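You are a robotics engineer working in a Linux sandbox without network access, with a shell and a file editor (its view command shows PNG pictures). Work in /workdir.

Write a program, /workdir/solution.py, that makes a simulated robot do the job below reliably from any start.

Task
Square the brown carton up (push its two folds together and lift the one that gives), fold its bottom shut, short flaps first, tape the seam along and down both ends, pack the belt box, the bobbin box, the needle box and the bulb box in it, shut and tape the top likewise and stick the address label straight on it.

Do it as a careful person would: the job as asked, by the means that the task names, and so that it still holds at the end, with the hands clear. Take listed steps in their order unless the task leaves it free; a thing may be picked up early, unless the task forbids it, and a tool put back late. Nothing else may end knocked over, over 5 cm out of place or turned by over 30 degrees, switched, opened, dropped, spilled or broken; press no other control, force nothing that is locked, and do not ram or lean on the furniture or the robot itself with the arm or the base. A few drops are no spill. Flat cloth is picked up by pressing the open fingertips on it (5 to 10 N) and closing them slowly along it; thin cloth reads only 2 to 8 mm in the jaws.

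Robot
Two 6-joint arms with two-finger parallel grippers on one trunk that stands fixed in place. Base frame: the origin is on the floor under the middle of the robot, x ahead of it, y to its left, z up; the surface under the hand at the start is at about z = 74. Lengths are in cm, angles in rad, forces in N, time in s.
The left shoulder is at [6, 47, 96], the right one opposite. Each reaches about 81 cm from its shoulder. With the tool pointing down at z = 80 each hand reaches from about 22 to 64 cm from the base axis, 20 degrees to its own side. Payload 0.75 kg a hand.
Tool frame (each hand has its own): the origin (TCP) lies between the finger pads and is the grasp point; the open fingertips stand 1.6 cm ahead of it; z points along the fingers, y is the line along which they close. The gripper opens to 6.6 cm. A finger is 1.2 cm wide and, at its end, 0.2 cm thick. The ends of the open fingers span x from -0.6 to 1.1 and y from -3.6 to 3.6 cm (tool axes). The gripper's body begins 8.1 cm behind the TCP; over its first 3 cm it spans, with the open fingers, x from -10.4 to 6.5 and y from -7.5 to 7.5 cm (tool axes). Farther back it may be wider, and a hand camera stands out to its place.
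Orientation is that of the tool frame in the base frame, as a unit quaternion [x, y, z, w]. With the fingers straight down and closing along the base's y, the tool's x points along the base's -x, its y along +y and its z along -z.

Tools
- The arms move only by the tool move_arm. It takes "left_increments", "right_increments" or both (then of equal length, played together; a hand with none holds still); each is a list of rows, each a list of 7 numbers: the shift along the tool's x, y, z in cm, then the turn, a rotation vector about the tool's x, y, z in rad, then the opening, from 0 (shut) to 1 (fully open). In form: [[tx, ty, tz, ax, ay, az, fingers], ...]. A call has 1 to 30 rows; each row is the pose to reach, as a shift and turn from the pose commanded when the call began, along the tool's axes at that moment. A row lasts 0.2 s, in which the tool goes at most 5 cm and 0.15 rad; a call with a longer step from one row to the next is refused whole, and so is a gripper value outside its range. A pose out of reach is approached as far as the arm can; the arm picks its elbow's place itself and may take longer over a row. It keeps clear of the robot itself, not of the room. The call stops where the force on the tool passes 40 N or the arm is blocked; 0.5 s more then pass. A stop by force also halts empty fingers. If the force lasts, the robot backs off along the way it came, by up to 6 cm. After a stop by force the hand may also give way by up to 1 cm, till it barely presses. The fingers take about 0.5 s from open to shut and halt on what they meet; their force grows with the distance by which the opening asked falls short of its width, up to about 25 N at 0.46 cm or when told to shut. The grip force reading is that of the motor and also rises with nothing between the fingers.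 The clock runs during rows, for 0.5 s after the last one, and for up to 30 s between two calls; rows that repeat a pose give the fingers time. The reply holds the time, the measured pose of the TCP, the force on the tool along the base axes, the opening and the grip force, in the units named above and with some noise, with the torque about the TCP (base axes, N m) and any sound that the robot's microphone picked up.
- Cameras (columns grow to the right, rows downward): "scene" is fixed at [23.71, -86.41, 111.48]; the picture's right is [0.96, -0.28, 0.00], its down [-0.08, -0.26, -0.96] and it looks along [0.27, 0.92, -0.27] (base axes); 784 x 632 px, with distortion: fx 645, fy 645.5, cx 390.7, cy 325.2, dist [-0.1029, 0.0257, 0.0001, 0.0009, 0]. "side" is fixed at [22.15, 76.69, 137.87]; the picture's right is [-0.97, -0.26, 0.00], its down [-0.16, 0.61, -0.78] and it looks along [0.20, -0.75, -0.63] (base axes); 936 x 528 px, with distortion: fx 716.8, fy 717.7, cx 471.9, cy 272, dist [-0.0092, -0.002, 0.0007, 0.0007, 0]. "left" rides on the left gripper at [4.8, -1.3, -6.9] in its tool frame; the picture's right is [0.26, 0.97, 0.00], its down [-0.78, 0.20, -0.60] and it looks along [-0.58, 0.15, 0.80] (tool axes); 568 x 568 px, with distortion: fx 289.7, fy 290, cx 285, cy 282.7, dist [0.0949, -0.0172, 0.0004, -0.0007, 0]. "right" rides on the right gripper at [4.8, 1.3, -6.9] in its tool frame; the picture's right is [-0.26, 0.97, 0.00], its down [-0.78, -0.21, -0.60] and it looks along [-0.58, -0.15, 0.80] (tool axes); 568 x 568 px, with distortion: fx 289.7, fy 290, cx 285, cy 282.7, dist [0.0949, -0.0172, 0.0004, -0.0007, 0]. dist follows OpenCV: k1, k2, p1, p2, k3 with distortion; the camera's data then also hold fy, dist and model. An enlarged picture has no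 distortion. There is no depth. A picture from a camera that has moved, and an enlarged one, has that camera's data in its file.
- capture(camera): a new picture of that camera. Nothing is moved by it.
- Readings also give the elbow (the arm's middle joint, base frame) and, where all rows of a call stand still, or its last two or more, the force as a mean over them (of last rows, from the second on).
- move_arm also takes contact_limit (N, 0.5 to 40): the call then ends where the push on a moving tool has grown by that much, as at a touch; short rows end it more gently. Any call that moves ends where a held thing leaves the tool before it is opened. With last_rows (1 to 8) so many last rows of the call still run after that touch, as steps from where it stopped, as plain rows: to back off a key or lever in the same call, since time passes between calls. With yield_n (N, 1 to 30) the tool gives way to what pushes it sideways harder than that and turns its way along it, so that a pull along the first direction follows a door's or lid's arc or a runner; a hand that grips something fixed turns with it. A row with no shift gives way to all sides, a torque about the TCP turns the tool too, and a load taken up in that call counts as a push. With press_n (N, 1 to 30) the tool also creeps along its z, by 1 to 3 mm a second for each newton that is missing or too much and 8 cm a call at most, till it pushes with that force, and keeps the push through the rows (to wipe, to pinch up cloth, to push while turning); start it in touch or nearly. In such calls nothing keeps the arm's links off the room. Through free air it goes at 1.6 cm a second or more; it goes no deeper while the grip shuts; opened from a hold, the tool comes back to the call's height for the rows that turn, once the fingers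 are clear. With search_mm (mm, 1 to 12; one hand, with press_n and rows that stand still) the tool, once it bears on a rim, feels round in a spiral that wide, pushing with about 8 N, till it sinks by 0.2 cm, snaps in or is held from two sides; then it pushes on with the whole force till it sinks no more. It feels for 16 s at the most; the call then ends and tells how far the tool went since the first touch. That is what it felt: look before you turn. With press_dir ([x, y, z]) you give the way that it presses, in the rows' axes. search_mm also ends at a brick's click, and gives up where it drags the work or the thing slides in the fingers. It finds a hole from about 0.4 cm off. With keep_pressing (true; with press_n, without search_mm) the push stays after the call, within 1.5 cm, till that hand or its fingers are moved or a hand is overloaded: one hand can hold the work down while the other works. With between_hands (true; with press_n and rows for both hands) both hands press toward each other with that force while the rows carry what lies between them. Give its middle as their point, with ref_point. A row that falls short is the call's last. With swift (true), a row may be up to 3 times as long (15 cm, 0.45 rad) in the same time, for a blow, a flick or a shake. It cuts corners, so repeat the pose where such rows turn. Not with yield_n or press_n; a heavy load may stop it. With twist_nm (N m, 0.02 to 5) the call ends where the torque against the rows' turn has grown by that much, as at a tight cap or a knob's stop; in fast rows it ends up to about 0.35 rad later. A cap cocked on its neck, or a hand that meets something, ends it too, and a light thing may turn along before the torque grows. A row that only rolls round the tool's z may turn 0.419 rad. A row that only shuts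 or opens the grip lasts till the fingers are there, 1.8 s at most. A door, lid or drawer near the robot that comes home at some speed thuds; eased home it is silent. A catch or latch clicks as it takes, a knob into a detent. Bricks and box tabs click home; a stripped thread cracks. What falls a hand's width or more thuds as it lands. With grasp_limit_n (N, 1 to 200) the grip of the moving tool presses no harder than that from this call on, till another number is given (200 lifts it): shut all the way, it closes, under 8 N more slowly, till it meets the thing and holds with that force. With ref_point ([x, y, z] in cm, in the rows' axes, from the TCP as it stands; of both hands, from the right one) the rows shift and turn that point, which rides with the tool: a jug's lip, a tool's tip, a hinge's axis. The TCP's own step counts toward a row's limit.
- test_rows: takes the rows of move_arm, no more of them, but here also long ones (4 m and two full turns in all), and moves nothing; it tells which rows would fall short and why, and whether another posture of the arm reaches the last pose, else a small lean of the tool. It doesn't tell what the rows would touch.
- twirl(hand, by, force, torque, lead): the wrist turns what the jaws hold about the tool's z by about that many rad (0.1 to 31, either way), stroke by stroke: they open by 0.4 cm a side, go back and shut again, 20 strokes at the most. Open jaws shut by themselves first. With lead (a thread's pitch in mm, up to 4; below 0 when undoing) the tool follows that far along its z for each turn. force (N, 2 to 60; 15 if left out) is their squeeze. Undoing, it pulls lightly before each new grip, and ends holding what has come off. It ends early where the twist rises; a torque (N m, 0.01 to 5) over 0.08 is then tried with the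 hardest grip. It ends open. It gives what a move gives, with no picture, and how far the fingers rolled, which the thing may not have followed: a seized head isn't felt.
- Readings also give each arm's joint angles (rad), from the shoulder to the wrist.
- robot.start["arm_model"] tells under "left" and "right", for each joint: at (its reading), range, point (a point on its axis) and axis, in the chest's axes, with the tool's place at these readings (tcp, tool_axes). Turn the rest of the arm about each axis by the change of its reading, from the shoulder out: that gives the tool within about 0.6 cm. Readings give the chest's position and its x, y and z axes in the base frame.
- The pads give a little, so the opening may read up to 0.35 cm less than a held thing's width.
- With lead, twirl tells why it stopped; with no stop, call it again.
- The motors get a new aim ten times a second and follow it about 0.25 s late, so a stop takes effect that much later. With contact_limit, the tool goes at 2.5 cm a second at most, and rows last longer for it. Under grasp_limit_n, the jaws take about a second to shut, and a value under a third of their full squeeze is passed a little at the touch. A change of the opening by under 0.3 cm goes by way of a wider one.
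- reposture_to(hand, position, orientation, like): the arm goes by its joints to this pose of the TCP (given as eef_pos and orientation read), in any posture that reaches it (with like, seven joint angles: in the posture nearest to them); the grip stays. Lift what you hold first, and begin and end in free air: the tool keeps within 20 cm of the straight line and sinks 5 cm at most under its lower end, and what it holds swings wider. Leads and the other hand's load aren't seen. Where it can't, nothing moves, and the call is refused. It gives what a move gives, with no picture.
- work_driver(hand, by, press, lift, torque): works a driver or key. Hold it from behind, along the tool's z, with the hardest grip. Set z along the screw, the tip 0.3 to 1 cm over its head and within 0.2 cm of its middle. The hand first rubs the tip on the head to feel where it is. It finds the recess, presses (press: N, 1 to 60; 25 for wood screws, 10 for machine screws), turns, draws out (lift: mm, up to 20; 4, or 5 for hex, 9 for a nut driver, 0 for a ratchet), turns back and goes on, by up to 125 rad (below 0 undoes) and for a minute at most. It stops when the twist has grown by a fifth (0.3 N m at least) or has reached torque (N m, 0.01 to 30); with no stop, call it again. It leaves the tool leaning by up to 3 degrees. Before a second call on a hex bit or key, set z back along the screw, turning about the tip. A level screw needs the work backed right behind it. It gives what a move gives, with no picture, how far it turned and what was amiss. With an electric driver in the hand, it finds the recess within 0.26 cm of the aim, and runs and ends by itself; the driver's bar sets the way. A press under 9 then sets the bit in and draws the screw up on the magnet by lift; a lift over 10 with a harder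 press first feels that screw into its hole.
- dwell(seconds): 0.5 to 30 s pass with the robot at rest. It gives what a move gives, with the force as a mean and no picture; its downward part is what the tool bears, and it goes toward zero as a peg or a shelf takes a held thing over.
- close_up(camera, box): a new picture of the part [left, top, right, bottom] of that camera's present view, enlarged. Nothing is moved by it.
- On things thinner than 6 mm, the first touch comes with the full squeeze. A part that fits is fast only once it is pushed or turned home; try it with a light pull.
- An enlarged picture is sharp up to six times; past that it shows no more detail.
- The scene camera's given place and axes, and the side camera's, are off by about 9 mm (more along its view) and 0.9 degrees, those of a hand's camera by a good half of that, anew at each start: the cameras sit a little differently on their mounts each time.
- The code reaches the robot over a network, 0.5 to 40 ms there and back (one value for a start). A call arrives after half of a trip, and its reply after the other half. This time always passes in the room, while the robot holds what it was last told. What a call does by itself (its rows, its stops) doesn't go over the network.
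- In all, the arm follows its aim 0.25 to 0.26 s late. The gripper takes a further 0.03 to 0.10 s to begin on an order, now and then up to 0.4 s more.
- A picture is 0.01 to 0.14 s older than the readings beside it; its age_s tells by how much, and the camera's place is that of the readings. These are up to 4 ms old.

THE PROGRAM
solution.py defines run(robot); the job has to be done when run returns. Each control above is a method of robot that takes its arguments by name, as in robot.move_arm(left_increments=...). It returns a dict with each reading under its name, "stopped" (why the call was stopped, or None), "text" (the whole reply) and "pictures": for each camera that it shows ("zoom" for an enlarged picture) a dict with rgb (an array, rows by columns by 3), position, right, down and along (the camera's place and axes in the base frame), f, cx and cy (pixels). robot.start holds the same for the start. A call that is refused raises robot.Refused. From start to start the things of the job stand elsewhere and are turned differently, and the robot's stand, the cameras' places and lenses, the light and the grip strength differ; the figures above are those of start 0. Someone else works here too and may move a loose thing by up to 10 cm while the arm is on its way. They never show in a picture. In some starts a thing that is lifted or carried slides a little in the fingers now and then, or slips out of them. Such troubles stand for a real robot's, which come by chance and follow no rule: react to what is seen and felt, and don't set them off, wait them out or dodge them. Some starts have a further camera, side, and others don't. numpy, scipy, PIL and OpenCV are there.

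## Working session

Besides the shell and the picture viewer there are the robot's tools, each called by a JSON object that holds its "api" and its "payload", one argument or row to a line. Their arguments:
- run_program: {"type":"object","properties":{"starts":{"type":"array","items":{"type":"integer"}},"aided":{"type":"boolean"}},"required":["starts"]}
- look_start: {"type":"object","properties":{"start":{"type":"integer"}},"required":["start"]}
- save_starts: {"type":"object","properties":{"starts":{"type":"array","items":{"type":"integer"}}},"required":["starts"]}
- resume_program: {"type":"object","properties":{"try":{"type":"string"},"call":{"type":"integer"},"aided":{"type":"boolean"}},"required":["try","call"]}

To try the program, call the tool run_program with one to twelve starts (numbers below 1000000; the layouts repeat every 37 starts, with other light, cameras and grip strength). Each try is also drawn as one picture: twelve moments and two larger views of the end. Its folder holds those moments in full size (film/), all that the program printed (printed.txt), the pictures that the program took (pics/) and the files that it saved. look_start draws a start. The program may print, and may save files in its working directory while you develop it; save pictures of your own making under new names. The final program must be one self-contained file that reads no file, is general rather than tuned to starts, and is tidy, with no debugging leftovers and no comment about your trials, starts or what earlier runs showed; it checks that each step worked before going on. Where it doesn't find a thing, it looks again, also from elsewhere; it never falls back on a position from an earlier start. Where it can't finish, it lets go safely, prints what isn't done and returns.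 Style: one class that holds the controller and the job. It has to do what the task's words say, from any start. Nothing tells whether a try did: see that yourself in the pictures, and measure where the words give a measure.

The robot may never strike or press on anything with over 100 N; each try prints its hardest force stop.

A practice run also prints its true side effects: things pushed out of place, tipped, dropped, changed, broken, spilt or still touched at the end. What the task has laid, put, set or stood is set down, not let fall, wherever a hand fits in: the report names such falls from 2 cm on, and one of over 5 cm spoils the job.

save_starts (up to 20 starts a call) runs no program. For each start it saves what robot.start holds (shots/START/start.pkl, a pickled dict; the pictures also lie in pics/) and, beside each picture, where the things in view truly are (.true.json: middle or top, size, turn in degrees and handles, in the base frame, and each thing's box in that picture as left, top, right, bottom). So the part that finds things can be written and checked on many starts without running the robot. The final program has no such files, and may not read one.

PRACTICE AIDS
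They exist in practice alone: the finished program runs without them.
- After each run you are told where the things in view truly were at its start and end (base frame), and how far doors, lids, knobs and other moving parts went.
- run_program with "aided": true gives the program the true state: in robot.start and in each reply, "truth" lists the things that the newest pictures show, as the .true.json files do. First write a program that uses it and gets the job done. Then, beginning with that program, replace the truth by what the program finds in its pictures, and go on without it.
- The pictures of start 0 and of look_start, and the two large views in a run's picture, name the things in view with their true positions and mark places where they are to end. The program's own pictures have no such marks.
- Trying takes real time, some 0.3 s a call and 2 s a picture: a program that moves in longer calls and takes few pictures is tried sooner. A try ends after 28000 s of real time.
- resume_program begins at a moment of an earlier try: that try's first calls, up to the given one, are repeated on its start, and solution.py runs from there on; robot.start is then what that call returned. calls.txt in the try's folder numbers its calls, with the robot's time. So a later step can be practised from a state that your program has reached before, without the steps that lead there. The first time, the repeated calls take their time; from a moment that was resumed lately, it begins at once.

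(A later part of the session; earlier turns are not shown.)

```bash
cd /workdir && cat tmp/cal62.py; cat tmp/box62.py | head -60; cat tmp/ver.py
```

```text
import sys,pickle,glob,json,os; sys.path.insert(0,'/workdir/lib')
from dj import *
D=sys.argv[1];gain=dict(a.split('=') for a in sys.argv[2:])
class Off(Eyes):
    def __init__(s):
        super().__init__(Shell(pickle.load(open('/workdir/shots/25/start.pkl','rb'))));s.last=dict(s.last)
        s.files={c:[f for f in sorted(glob.glob(f'{D}/pics/*_{c}.png')) if not os.path.basename(f).startswith('000')] for c in('left','right','scene')};s.m0=dict(s.mount);s.V=[]
    def park(s,h): 
        s.put(h,tip([33, 36 * OWN[h], 103], lean(-25 * OWN[h], 70)))
    def put(s,h,T):
        q=np.zeros(7);q[JOINTS]=s.ik(h,T);s.last[h+'_joint angles']=q;s.last[h+'_eef_pos']=T[:3,3];s.last[h+'_orientation']=Rotation.from_matrix(T[:3,:3]).as_quat()
    def look(s,c):
        f=s.files[c].pop(0);p=json.load(open(f[:-4]+'.json'));p['rgb']=np.clip(cv2.imread(f)[...,::-1]*float(gain.get(c,1)),0,255).astype(np.uint8)
        if c in HANDS: s.put(c,camera_pose(p)@inv(s.m0[c]))
        v=s.develop(c,p);s.V.append(v);return v
    def calibration_views(s,h,target):
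        if len(s.V)>20: raise Done()
        V=[s.look(h) for i in range(10)];s.park(h);return V
c=Off();t=time.time()
try: c.calibrate()
except Done: print('FAILED')
_,x,tally=[t for t in see.TRACE if isinstance(t,tuple) and t[0]=='calibration'][0]
print(time.time()-t,c.grey);print(tally.T);np.set_printoptions(precision=2)
print('carton',x[:3]);print('mounts',np.c_[x[3:21].reshape(3,6)[:,:3],np.degrees(x[3:21].reshape(3,6)[:,3:])]);print('offs',np.degrees(x[21:].reshape(2,6)))
S=placed(frame(x[:2],x[2]),lying_carton());h=[k for k in HANDS if c.grey[k].min()>250] or ['left']
ims=[cv2.resize(draw(v,S,'brown'),(390,390),interpolation=cv2.INTER_AREA) for v in c.V if v['camera']==h[0]][:10]
cv2.imwrite('/workdir/tmp/m.png',np.vstack([np.hstack((ims+ims)[i:i+4]) for i in(0,4,8)]))
pickle.dump((c.mount,c.offset,c.V),open('/workdir/tmp/cal.pkl','wb'))
import sys,pickle,json; sys.path.insert(0,'/workdir/lib')
from dj import *
mount,offset,V=pickle.load(open('/workdir/tmp/cal.pkl','rb'))
T={"belt box":(54.8,20.5,-1),"bobbin box":(46.2,20.5,-6),"needle box":(36.5,25.7,85),"bulb box":(36.0,17.3,90)}
cam=sys.argv[1];ims=[]
L=[v for v in V if v['camera']==cam]
if cam=='left':
    p=json.load(open('runs/116_start62/pics/000_left.json'));p['rgb']=cv2.imread('runs/116_start62/pics/000_left.png')[...,::-1]
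    c=Eyes(Shell(pickle.load(open('/workdir/shots/25/start.pkl','rb'))));c.last=dict(c.last);P=camera_pose(p)@inv(c.mount[LEFT]);c.mount,c.offset=mount,offset;c.grey={'left':L[0]['grey']}
    q=np.zeros(7);q[JOINTS]=c.ik(LEFT,P)-0;c.offset={h:np.zeros(6) for h in HANDS};q[JOINTS]=c.ik(LEFT,P);c.offset=offset
    c.last['left_joint angles']=q;c.last['left_eef_pos']=P[:3,3];c.last['left_orientation']=Rotation.from_matrix(P[:3,:3]).as_quat();L.insert(0,c.develop('left',p))
for v in L:
    for k in list(v):
        if k in COLOURS: del v[k]
for n,t in T.items():
    t=(t[0],t[1],t[2]+90 if n in('belt box','bobbin box') else t[2]-90);k=0
    for i,v in enumerate(L):
        uv=project(v,[[*t[:2],77]])
        if sample(v['hidden'],uv,1,0)[0]: continue
        x=locate([v,V[20+1] if len(V)>21 else V[-1]][:1],lambda:box_shape(n),BOXES[n][0],np.array(t)+[.7,-.5,3],(12,12,30))
        print(n,i,None if x is None else x-t,see.TRACE[-2 if x is not None else -1][1][0][1].ravel())
        if k<5:
            im=draw(v,None if x is None else placed(frame(x[:2],x[2]),box_shape(n)),BOXES[n][0]);u,w=np.clip(uv[0],90,478).astype(int);ims.append(cv2.resize(im[w-90:w+90,u-90:u+90],(300,300)));k+=1
    ims+=[np.zeros((300,300,3),np.uint8)]*(5-k)
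cv2.imwrite('/workdir/tmp/m.png',np.vstack([np.hstack(ims[i:i+5]) for i in range(0,20,5)]))
"""python tmp/ver.py run [all] : rows = starts; the last tape-check pictures of bottom and top, and the last label picture"""
import sys,glob,re,cv2,numpy as np,json,os
rows=[];W=220
for d in sorted(glob.glob(f'/workdir/runs/{sys.argv[1]}_start*')):
    P=sorted(glob.glob(d+'/pics/*.png'),key=lambda p:int(os.path.basename(p).split('_')[0]))
    s=''.join({'scene':'s','left':'l','right':'r'}.get(os.path.basename(p)[:-4].split('_')[1],'x') for p in P)
    keep=[i for i,c in enumerate(s) if c!='x'];P=[P[i] for i in keep];s=s.replace('x','')
    M=[m for m in re.finditer(r'slr(r{1,3})(l{2,6})',s) if m.start()>28]
    z=lambda i:json.load(open(P[i][:-4]+'.json'))['position'][2]
    gaps=[M[i+1].start()-M[i].end() for i in range(len(M)-1)]
    print(d[-8:],[(os.path.basename(P[m.start()])[:4],len(m[1]),len(m[2])) for m in M])
    ims=[]
    if M:
        b=M[int(np.argmax(gaps))] if gaps else M[0]
        for m in (b,M[-1]): ims+=[P[m.end(1)-1],P[m.start(2)],P[m.end(2)-1]]
    ims.append(d+'/film/'+sorted(os.listdir(d+'/film'))[-1])
    row=[]
    for p in ims:
        im=cv2.imread(p)
        if 'film' in p: im=im[150:520,200:620] if False else im
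        else: im=cv2.convertScaleAbs(np.power(im/255.,.7)*255)
        im=cv2.resize(im,(W,W),interpolation=cv2.INTER_AREA);cv2.putText(im,d.split('start')[1]+' '+os.path.basename(p)[:-4],(3,14),0,.45,(0,255,255),1);row.append(im)
    rows.append(np.hstack(row+[np.zeros((W,W,3),np.uint8)]*(7-len(row))))
cv2.imwrite('/workdir/tmp/m.png',np.vstack(rows))
```

```bash
cd /workdir && sed -n 330,720p lib/job.py
```

```text
    def pin_ledge(self, L, way):
        """Slides the left fingertip onto the ledge and presses it down; tells whether it is there."""
        above, table = L @ np.array(way[:2])
        blade, ahead = lower_tip(table), L[:3, 0]
        floor = TABLE + self.touch_table(LEFT, above, table, blade)
        self.skim(LEFT, shift(table, Z * (floor - TABLE + 0.65)), ahead, 0.6, 1.2, 1.8, 3.0)
        self.mark("edge")
        self.move(left=self.push(LEFT, shift(self.at(LEFT), -Z * 0.3), ahead * 1.5 - Z * 11, blade), speed=3, hold=1)
        self.mark("pin")
        self.say("floor", floor, "pin", apply(self.at(LEFT), blade)[2] - floor)
        return apply(self.at(LEFT), blade)[2] - floor < 0.6

    def loosen(self):
        """Eases the creases: a left fingertip holds the lower layer down while the right fold is lifted."""
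        for attempt in range(4):
            L, ways = self.line_up(self.make_room(), lambda h, L: self.ledge_way(L) if h == LEFT else self.hook_way(L),
                                   self.find_lying, {LEFT: 1.0, RIGHT: 1.0})
            hook, pinned = L @ np.array(ways[RIGHT]), self.pin_ledge(L, ways[LEFT])
            if pinned:
                rise = Z * (self.touch_table(RIGHT, *hook[:2], lower_tip(hook[1])) + 0.3)
                self.skim(RIGHT, shift(hook[1], rise), L[:3, 1], 0.4, 0.9, 1.4)
                self.mark("hooked")
                arc = zip([shift(hook[2], rise), *hook[3:]], (-0.5, 1, 1, 1))
                self.move(right=[self.push(RIGHT, T, L[:3, 1] * 5 + Z * up, lower_tip(T)) for T, up in arc], speed=4, hold=1)
                self.mark("lift")
                self.call("dwell", seconds=10)
                self.move(right=[*hook[-2:0:-1], hook[0]], speed=6)
            self.move(left=[shift(self.at(LEFT), Z * 0.4), shift(self.at(LEFT), Z * 0.6 - L[:3, 0] * 1.5), L @ ways[LEFT][0]], speed=4)
            self.find_lying(FLAT + 1)
            if pinned:
                return
        raise Stuck("the carton's creases could not be eased")

    def squeeze(self):
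        """Pushes the two folds together and lifts the right one."""
        def go(*steps):
            self.move(**{h: [self.between_folds(h, L, ways[h], force, skew, Z * np.interp(skew, [FLAT, 12, 45, 54], lifts))
                             for skew, force in steps] for h, lifts in ((LEFT, (-7, -7, -4, 0)), (RIGHT, (-1, 2, 2, 0)))}, speed=4, hold=1)

        def insist(condition, trouble):
            self.say("tips apart", self.tips_apart())
            if not condition:
                self.move(**{h: [shift(self.at(h), L[:3, 1] * OWN[h] * 0.5 + Z * z) for z in (0.3, 4)] for h in HANDS}, speed=5)
                self.find_lying(leeway=(8, 8, 20, 12, 0.01))
                raise Stuck(trouble)

        x = self.places["carton"]
        L, ways = self.line_up(frame(x[:2], x[2]), self.fold_way, self.find_lying, {LEFT: 0.7, RIGHT: 0.7})
        rises = {h: self.touch_table(h, *L @ np.array(ways[h])) for h in HANDS}
        self.mark("on table")
        insist(max(rises.values()) < 0.9, "the fingers do not get down beside the folds")
        slack = apply(inv(L), self.tip_at(LEFT))[1] - FOLD
        self.skim(RIGHT, shift(L @ ways[RIGHT][1], Z * (rises[RIGHT] + 0.3)), L[:3, 1], *np.linspace(0.4, 1.2 + slack, 3))
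        self.mark("skimmed")
        L = L @ pose([0, slack, rises[LEFT] / 2])
        for force in (4, 12):
            go((FLAT, force))
            insist(self.tips_apart() > 37, "the fingers slip over the folds")
        self.mark("clamp")
        go((12, 12), (22, 12), (32, 11), (45, 8))
        self.mark("45")
        insist(33 < self.tips_apart() < 36.3, "the carton did not open")
        go((54, 6), (62, 4), (70, 3), (82, 2))
        self.mark("80")
        self.call("dwell", seconds=20)
        self.move(right=[self.between_folds(RIGHT, L, ways[RIGHT], 0, skew, 0) for skew in (70, 55, 40)])
        self.move(left=[shift(self.at(LEFT), L[:3, 1] * 0.8 + Z * z) for z in (1, 5)], right=shift(self.goal(RIGHT), Z * 1.5 - L[:3, 1] * 3.5))
        self.find_lying(40, leeway=(6, 6, 15, 15, 0.01))
        self.mark("rest")
        if self.places["carton"][3] < 24:
            raise Stuck("the carton fell flat again")

    # ---- the standing carton

    def carton(self):
        return frame(self.places["carton"][:2], self.places["carton"][2], self.level)

    def expect_flaps(self, short, long):
        self.upper = short, long
        self.note("carton", self.carton(), standing_carton(90, self.upper, self.feet))

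    def find_standing(self, K=None, skew=90, doubt=2, hands=HANDS):
        """Looks for the standing carton near a pose; doubt is how many degrees its skew may be off, and much doubt calls for a wider view."""
        def shape(skew, *upper):
            return placed(pose(Z * self.level), standing_carton(skew, upper, self.feet))

        K = self.carton() if K is None else K
        if doubt > 5:
            self.note("carton", shift(K, -Z * self.level), shape(skew, *self.upper))
        views = [self.look_from(h, K[:3, 3], 36) for h in HANDS] + [self.look("scene")] if doubt > 5 else self.glances(*hands)
        x = self.find("carton", RIGHT, shape, "brown", np.r_[K[:2, 3], heading(K), skew, np.resize(self.upper, 4)],
                      (12, 12, 20, doubt, 8, 8, 8, 8), views)
        self.note("carton", frame(x[:2], x[2]), shape(*x[3:]))
        self.say("standing", x)
        return self.carton()

    def tipping_grips(self, h, L, skew):
        """The roomiest ways to pinch the lying carton's upper flap, as numbers for on_upper_flap."""
        solids = self.around(L, lying_carton(skew))
        grips = [(skew, u, -OWN[h] * azimuth, roll, pitch)
                 for azimuth in (15, 25, 35, 45, 55, 65) for pitch in (8, 16, 24) for u in (0, -3, 3) for roll in (OWN[h], -OWN[h])]
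        ways = [[L @ lying(skew) @ on_upper_flap(*grip, depth) for depth in (-1.5, 2.7)] for grip in grips]
        rooms = [min(self.rate(h, way, touch=("carton",), opening=0.6, solids=solids), 1.2) for way in ways]
        return [grips[i] for i in np.argsort(np.negative(rooms), kind="stable")[:24] if rooms[i] > -0.9]

    def tipping_way(self, h, L, K, skew, grips):
        """A hand pinches the lying carton's upper flap and tips the carton up into the pose K."""
        parts, way = carton_parts(skew=skew), []
        for s, lift in zip((0, 0.17, 0.33, 0.5, 0.67, 0.83, 1, 1), (0, 1, 2.5, 3.5, 3.5, 2.8, 1.8, -0.3)):
            T = blend(L @ lying(skew), K @ pose(np.zeros(3), rot(X * np.pi)), s)
            way.append(inv(L) @ shift(T, Z * (TABLE + lift - corners(placed(T, parts))[..., 2].min())))
        ways = ([shift(way[0] @ on_upper_flap(*grip, pitch, -1.5), Z * z) for z in (5, 0)]
                + [T @ on_upper_flap(*grip, pitch - k * (pitch > 8), 2.7) for k, T in enumerate(way)]
                + [way[-1] @ on_upper_flap(*grip, pitch - 7, -1.8)] for *grip, pitch in grips)
        return self.pick_way(h, L, ways, 1.0, ignore=("arm", "carton"), opening=0.6)

    def stand_up(self):
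        """Tips the opened carton onto its top flaps."""
        if self.bound_for is not None:
            with suppress(Stuck):
                return self.find_standing(self.bound_for, self.places["carton"][3] + 5, 10)
            self.find_lying(leeway=(12, 12, 30, 10, 0.01))
        x = self.places["carton"]
        L, skew = frame(x[:2], x[2]), x[3]
        grips = {h: self.tipping_grips(h, L, skew) for h in HANDS}
        places = nearby([39, (L @ lying(skew))[1, 3], 90], np.arange(-2, 5, 2), np.arange(-4, 9, 3), np.arange(-20, 21, 10))
        K, h = self.best([(shift(K, Z * UPSIDE_DOWN), h) for K in places for h in HANDS],
                         lambda o: self.room_for(placed(o[0], standing_carton(skew))) - 0.5,
                         lambda o: min(self.bend_way(h, o[0], skew)[1] for h in HANDS),
                         lambda o: self.tipping_way(o[1], L, o[0], skew, grips[o[1]])[1], enough=0.9)[0]
        self.say("stand at", K[:2, 3], heading(K), h)
        self.park(HANDS[h == LEFT])
        L, ways = self.line_up(L, lambda h, L: self.tipping_way(h, L, K, skew, grips[h]), self.find_lying, {h: 0.6})
        way = list(L @ np.array(ways[h]))
        self.move(**{h: way[:2]}, speed=5)
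        self.creep(h, blend(way[1], way[2], 0.25), way[2])
        self.move(grip={h: 0}, hold=2, grasp_limit_n=200)
        self.mark("pinch")
        self.lift("carton", BOARD, **{h: way[2:-1]})
        self.bound_for = K
        self.move(**{h: way[3:-1]}, turn=0.5)
        self.mark("stood")
        self.release(**{h: 0.6})
        self.move(**{h: way[-1]})
        self.find_standing(K, skew=skew + 5, doubt=10)

    def bend_grips(self, h, K, skew, slant, roll, lift=0):
        """A pinch on a long flap, near the corner that is sharp at first."""
        s, f = OWN[h], rad(skew)
        return K @ tip([s * (6.3 + 7.5 * np.cos(f)), s * (7.5 * np.sin(f) + BOARD / 2), -LEDGE - 3.2 + lift],
                       axes(-Z - X * s * np.tan(rad(slant)), Y * roll))

    def bend_way(self, h, K, skew, goal=None):
        """From above the flap down to it, and on till the carton is bent far past square at the goal."""
        goal = K if goal is None else goal
        path = [(K, skew, 4.5), (K, skew, 0)] + [(blend(K, goal, s), skew + (BENT - skew) * s, 0) for s in (0.2, 0.4, 0.6, 0.8, 1) if goal is not K]
        ways = [[inv(K) @ self.bend_grips(h, T, f, slant, roll, lift) for T, f, lift in path]
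                for slant in (25, 33, 40) for roll in (-OWN[h], OWN[h])]
        return self.pick_way(h, K, ways, ignore=("arm", "carton"), opening=0.5)

    def square_up(self):
        """Pinches both long flaps and pushes the folds on, far past square, so that the carton springs back to square."""
        for attempt in range(4):
            K, skew = self.carton(), self.places["carton"][3]
            if skew > 85:
                return
            places = nearby([38, -3, 70], np.arange(-3, 7, 3), np.arange(-18, 13, 3), np.arange(-20, 41, 10))
            shapes = {share: standing_carton(skew + (BENT - skew) * share) for share in (0.5, 1)}
            goal = self.best([shift(T, Z * self.level) for T in places],
                             lambda T: min(self.room_for(placed(blend(K, T, share), shape)) for share, shape in shapes.items()) - 0.5,
                             *[lambda T, h=h: self.slide_way(h, T, T)[1] for h in HANDS],
                             *[lambda T, h=h: self.bend_way(h, K, skew, T)[1] for h in HANDS], enough=1.2)[0]
            self.say("bend at", goal[:2, 3], heading(goal))
            K, ways = self.line_up(K, lambda h, K: self.bend_way(h, K, skew, goal), lambda: self.find_standing(skew=skew, doubt=4),
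                                   {LEFT: 0.55, RIGHT: 0.55})
            ways = {h: list(K @ np.array(way)) for h, way in ways.items()}
            self.move(**{h: ways[h][:2] for h in HANDS}, speed=6)
            self.move(grip={LEFT: 0, RIGHT: 0}, hold=2, grasp_limit_n=200)
            self.mark("pinched")
            self.lift("carton", BOARD, **{h: ways[h][1:] for h in HANDS})
            tips = {h: [apply(T, [0, 0, TIP]) for T in ways[h][1:]] for h in HANDS}
            toward = [unit(a - b) for a, b in zip(tips[LEFT], tips[RIGHT])]
            pushes = {h: [self.push(h, T, -OWN[h] * u * force) for T, u, force in zip(ways[h][1:], toward, (0, 2, 3.5, 5, 7, 10))] for h in HANDS}
            self.move(**{h: pushes[h][1:] for h in HANDS}, speed=5, hold=2)
            self.mark("bent")
            self.say("tips apart", self.tips_apart(), np.linalg.norm(tips[LEFT][-1] - tips[RIGHT][-1]))
            self.call("dwell", seconds=20)
            grips = {h: inv(self.bend_grips(h, goal, BENT, 0, 1)) @ ways[h][-1] for h in HANDS}
            back = {h: [self.bend_grips(h, goal, f, 0, 1) @ grips[h] for f in (120, 105, 90)] for h in HANDS}
            self.move(**back, speed=6, hold=1)
            self.release(left=0.55, right=0.55)
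            self.move(**{h: shift(back[h][-1], Z * 5) for h in HANDS})
            self.find_standing(goal, skew=88, doubt=8)
            self.mark("square")
        raise Stuck("the carton does not stay square")

    def slide_way(self, h, K, goal, lifted=True):
        """A pinch on a short flap, from above it to where the carton is set down."""
        s, steps = OWN[h], [(0, 4.5), (0, 0), *[(share, 0.8 * lifted) for share in np.linspace(0, 1, 5)], (1, -0.2), (1, 4.5)]
        grips = [tip([s * HALF[SHORT], 0, HINGE[SHORT] + 4.5], axes(-Z + Y * s * np.tan(rad(slant)), X * roll))
                 for slant in (10, 22, 35, 0, -12) for roll in (-s, s)]
        ways = [[inv(K) @ shift(blend(K, goal, share), Z * z) @ grip for share, z in steps] for grip in grips]
        return self.pick_way(h, K, ways, ignore=("arm", "carton"), opening=0.55)

    def slide(self, goal):
        """Takes the open carton by its short flaps and carries it just over the table; where only one hand reaches, that drags it."""
        for attempt in range(7):
            K = self.carton()
            if span(K, goal, 1.3, 0.08) < 1:
                return
            hands = [h for h in HANDS if self.slide_way(h, K, K)[1] > -1] or HANDS
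            shares = (1, 0.7, 0.5, 0.3) if len(hands) == 2 else (0.4, 0.2)
            stop = self.best([blend(K, goal, share) for share in shares], *[lambda T, h=h: self.slide_way(h, K, T)[1] for h in hands], enough=0.6)[0]
            K, ways = self.line_up(K, lambda h, K: self.slide_way(h, K, stop, len(hands) - 1), self.find_standing, dict.fromkeys(hands, 0.55))
            ways = {h: list(K @ np.array(way)) for h, way in ways.items()}
            self.move(**{h: ways[h][:2] for h in hands}, speed=6)
            self.move(grip=dict.fromkeys(hands, 0), hold=2, grasp_limit_n=200)
            self.lift("carton", BOARD, **{h: ways[h][1:-1] for h in hands})
            self.move(**{h: ways[h][2:-1] for h in hands}, speed=7, turn=0.45, hold=1)
            self.mark("carried")
            self.release(**dict.fromkeys(hands, 0.55))
            self.move(**{h: ways[h][-1] for h in hands})
            self.find_standing(stop)
        raise Stuck("the carton does not get to its place")

    # ---- shutting and taping

    def short_way(self, h, K):
        ways = [[shift(on_short_flap(h, 0, slant, 1.8), Z * z) for z in (2.8, 0)] + [on_short_flap(h, a, slant) for a in SHORT_STEPS]
                for slant in (9, 13, 17)]
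        return self.pick_way(h, K, ways, ignore=("arm", "carton"), opening=0)

    def long_way(self, h, K):
        start = self.upper[LONG]
        way = [on_long_flap(h, K, start, gap) for gap in (4, 2)] + [on_long_flap(h, K, a) for a in np.linspace(start, 90, 8)]
        return self.pick_way(h, K, [list(inv(K) @ np.array(way))], ignore=("arm", "carton"), opening=0)

    def tape_room(self, K, turns=(0,)):
        """The hands' room for taping, with the carton turned by each of some angles."""
        ways = [[K @ frame((0, 0), turn) @ gun_at(*at) @ inv(GUN_HELD) for at in TAPE_WAY] for turn in turns]
        return min(*[self.rate(RIGHT, way, ("arm", "carton", "gun"), opening=0.3, load=gun_spheres(GUN_HELD)) for way in ways],
                   self.rate(LEFT, [beside_seam(K, 3), beside_seam(K)], ("arm", "carton"), opening=0))

    def work_place(self):
        """Where the hands can shut and tape the carton; the empty one turns a little while its flaps are folded."""
        K, parts, closed = self.carton(), standing_carton(90, self.upper, self.feet), standing_carton(90, (90, 90), 90)
        places = nearby([37.5, -11, 147], np.arange(-4.5, 8, 1.5), np.arange(-4.5, 17, 1.5), np.arange(-15, 22, 3))
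        return self.best([shift(T, Z * self.level) for T in places], lambda T: self.tape_room(T, (-2, 0) if self.feet else (-7, 2)),
                         lambda T: self.label_grip(T, self.around(T, closed))[1] + 0.3 if self.feet else np.inf,
                         *[lambda T, h=h, way=way: way(h, T)[1] for h in HANDS for way in (self.short_way, self.long_way)],
                         lambda T: self.hold_way(LEFT, T)[1], lambda T: min(self.room_for(placed(blend(K, T, s), parts)) for s in (0.5, 1)),
                         *[lambda T, h=h: self.slide_way(h, T, T)[1] for h in HANDS], enough=1.3)[0]

    def to_work(self):
        self.slide(self.work_place())

    def fold(self, K, kind, ways, angles, force):
        """Both hands shut their fingers and follow their ways, pushing two flaps through these angles."""
        self.move(**{h: K @ ways[h][0] for h in HANDS}, grip={LEFT: 0, RIGHT: 0}, hold=1)
        forces = np.interp(angles, [angles[0], 40 + angles[0] / 2, angles[-1]], [0, 2, force])
        pushes = {h: [self.push(h, K @ T, -(K @ flap(kind, OWN[h] * (1 - 2 * kind), angle))[:3, 1] * force)
                      for T, angle, force in zip(ways[h][2:], angles, forces)] for h in HANDS}
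        self.move(**{h: [K @ ways[h][1]] + pushes[h] for h in HANDS}, speed=6, hold=1)
        short = max(self.tip_at(h)[2] - apply(K @ ways[h][-1], Z * TIP)[2] for h in HANDS)
        self.say("fold short by", short)
        return short < 1.6

    def fold_short_flaps(self):
        """Presses both short flaps deep into the carton and holds them there, so that they spring back to level."""
        K, ways = self.line_up(self.carton(), self.short_way, self.find_standing, {LEFT: 0.7, RIGHT: 0.7})
        if not self.fold(K, SHORT, ways, SHORT_STEPS, 3.5):
            raise Stuck("they do not go down")
        self.mark("short 155")
        self.call("dwell", seconds=20)
        self.move(**{h: [shift(K @ ways[h][i], Z * z) for i, z in ((-2, 0), (-3, 0.3), (-5, 0.8), (-7, 1), (-8, 6))] for h in HANDS})
        self.expect_flaps(90, self.upper[LONG])
        self.mark("short free")

    def fold_long_flaps(self):
        """Shuts both long flaps and holds them, so that they spring back to a low roof only."""
        K, ways = self.line_up(self.carton(), self.long_way, self.find_standing, {LEFT: 0.7, RIGHT: 0.7})
        if not self.fold(K, LONG, ways, np.linspace(self.upper[LONG], 90, 8), 7):
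            raise Stuck("they do not go down")
        self.mark("long 90")
        self.call("dwell", seconds=20)
        self.move(**{h: [on_long_flap(h, K, a, gap) for a, gap in ((90, 0.3), (70, 0.5), (50, 1), (45, 3))] for h in HANDS})
        self.expect_flaps(90, ROOF)
        self.mark("long free")

    def to_taping(self):
        """Moves the carton if it has turned so far under the fingers that the gun has no room."""
        self.move(grip={LEFT: 0.7, RIGHT: 0.7}, hold=1)
        K = self.find_standing()
        if self.tape_room(K) < -1:
            goal = self.work_place()
            if span(K, goal, 2, 0.1) > 1 and self.best([goal], *self.clasp_ratings(lambda T: self.carrying_way(K, T)))[1] > -1:
                self.carry(goal)

    def gun_way(self, h, G):
        """From above the handle down to it; the hand is turned a little where its wrist would be at its stop."""
        ways = [[shift(GUN_GRIP, Z * z) @ pose(np.zeros(3), rot(Z * rad(turn))) for z in (9, 0, 21)] for turn in (0, 2, -2, 4, -4, 6, -6, 8, -8)]
        return self.best(ways, lambda way: self.rate(h, G @ np.array(way), ("arm", "gun", "table"), opening=0.8), enough=0.2)

    def take_gun(self):
        """Lifts the gun by its handle; it swings down in the jaws till the handle's end rests against the palm."""
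        x = self.places["tape gun"]
        G = self.line_up(frame(x[:2], x[2], GUN_HEIGHT), self.gun_way,
                         lambda: self.find_gun([self.look(RIGHT)], self.places["tape gun"], (12, 12, 30)), {RIGHT: 0.8})[0]
        P = G @ self.gun_way(RIGHT, G)[0][1]
        if self.gun_home is None or span(G, self.gun_home, 3.5, 0.25) > 1:
            self.gun_home = G
        self.move(right=[shift(P, Z * 6), shift(P, Z * 2.5)])
        self.creep(RIGHT, shift(P, Z * 1.2), P)
        self.move(grip={RIGHT: 0}, hold=3, grasp_limit_n=200)
        self.mark("gun grip")
        self.lift("tape gun", GUN_WIDTH, right=[P])
        self.way_back, self.gun_out, self.held, self.held_width = {}, True, GUN_HELD, min(self.gap(RIGHT), 2.2)
        self.forget("gun")
        self.move(right=shift(P, Z * 21), speed=6, hold=4)
        self.load[RIGHT] = gun_spheres(self.held)
        self.mark("gun up")
        if not self.has_gun():
            raise Stuck("it slipped from the jaws")

    def has_gun(self):
        return self.gun_out and self.gap(RIGHT) > GUN_WIDTH - 0.8

    def hold_way(self, h, K):
        ways = [[astride(np.eye(4), height, pitch, turn) for height in (7, 0)] for turn in (0, -8, 8) for pitch in (52, 58)]
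        return self.pick_way(h, K, ways, ignore=("arm", "carton"), opening=1)

    def hold_flaps(self):
        """Presses both long flaps down with the open left fingers."""
        K, ways = self.line_up(self.carton(), self.hold_way, self.find_standing, {LEFT: 1.0})
        above, down = K @ np.array(ways[LEFT])
        self.move(left=[above] + [self.push(LEFT, blend(above, down, s), -force * Z) for s, force in ((0.55, 1), (1, 10), (1, 16))], speed=5, hold=2)
        self.note("carton", K, standing_carton(90, (90, 90), self.feet))
        self.mark("held")
        self.say("held at", self.tip_at(LEFT)[2] - self.level - TOP)
        if self.tip_at(LEFT)[2] > self.level + TOP + 1.6:
            raise Stuck("the flaps do not go down")

    def sight_gun(self):
        """Measures with the left camera how the gun sits in the right jaws."""
        view = self.look(LEFT)
        view["pose"] = inv(self.at(RIGHT)) @ view["pose"]

        def held(x):
            return pose(x[:3], rot(rad(x[3:]))) @ GUN_HELD

        x = fit_outline([view, dict(view, colour="red", part=1)], lambda x: placed(held(x), GUN_BODY), np.zeros(6),
                        [0.6, 0.1, 0.6, 2, 8, 2], "red or orange", reaches=(40, 24, 14, 8, 5, 4))[0]
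        self.held = held(x)
        self.load[RIGHT] = gun_spheres(self.held)
        self.say("gun", x)

    def roll(self, K, *steps, sway=np.eye(4), speed=4):
        """Leads the roller through steps of place, height, the gun's angle, and the push along the seam and down; tells how far off it ends."""
        way = []
        for along, height, angle, ahead, down in (np.r_[step, 0, 0][:5] for step in steps):
            G = K @ gun_at(along, height, angle) @ sway
            T = self.within_reach(RIGHT, G @ inv(self.held), apply(G, ROLLER))
            way.append(self.push(RIGHT, T, K[:3, 0] * ahead - Z * down, apply(self.held, ROLLER)))
        self.move(right=way, speed=speed, turn=0.4)
        miss = apply(self.at(RIGHT) @ self.held, ROLLER) - apply(G, ROLLER)
        if np.linalg.norm(miss) > 5 or not -0.2 < self.gap(RIGHT) - self.held_width < 0.6:
            raise Stuck("the gun has shifted in the jaws")
        return miss

    def poise(self, K, *steps, sway=np.eye(4)):
        """Brings the roller through the air to where a stretch of tape begins."""
        self.roll(K, *steps, sway=sway, speed=7)
        self.settle(RIGHT)
        self.mark("approach")

    def lay(self, K, rips, stroke, way_back, sway=np.eye(4)):
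        """Rolls a stretch of tape on; till the roll is heard to unwind so often (at first, and later), it goes over it again to one side."""
        T = K
        for side, more in ((0, 1), (-0.6, 1.15), (0.6, 1.15), (-1.3, 1.15)):
            if side:
                self.say("few rips", self.heard, stroke[0])
                self.roll(T, way_back[0], sway=sway)
                T = K @ pose(Y * side)
                self.poise(T, *way_back[1:], sway=sway)
            self.heard = []
            self.roll(T, *[(*step[:3], *np.multiply(step[3:], more)) for step in stroke], sway=sway)
            self.mark("stroke")
            if self.heard.count("rip") >= rips[side != 0]:
                break
        return T
```

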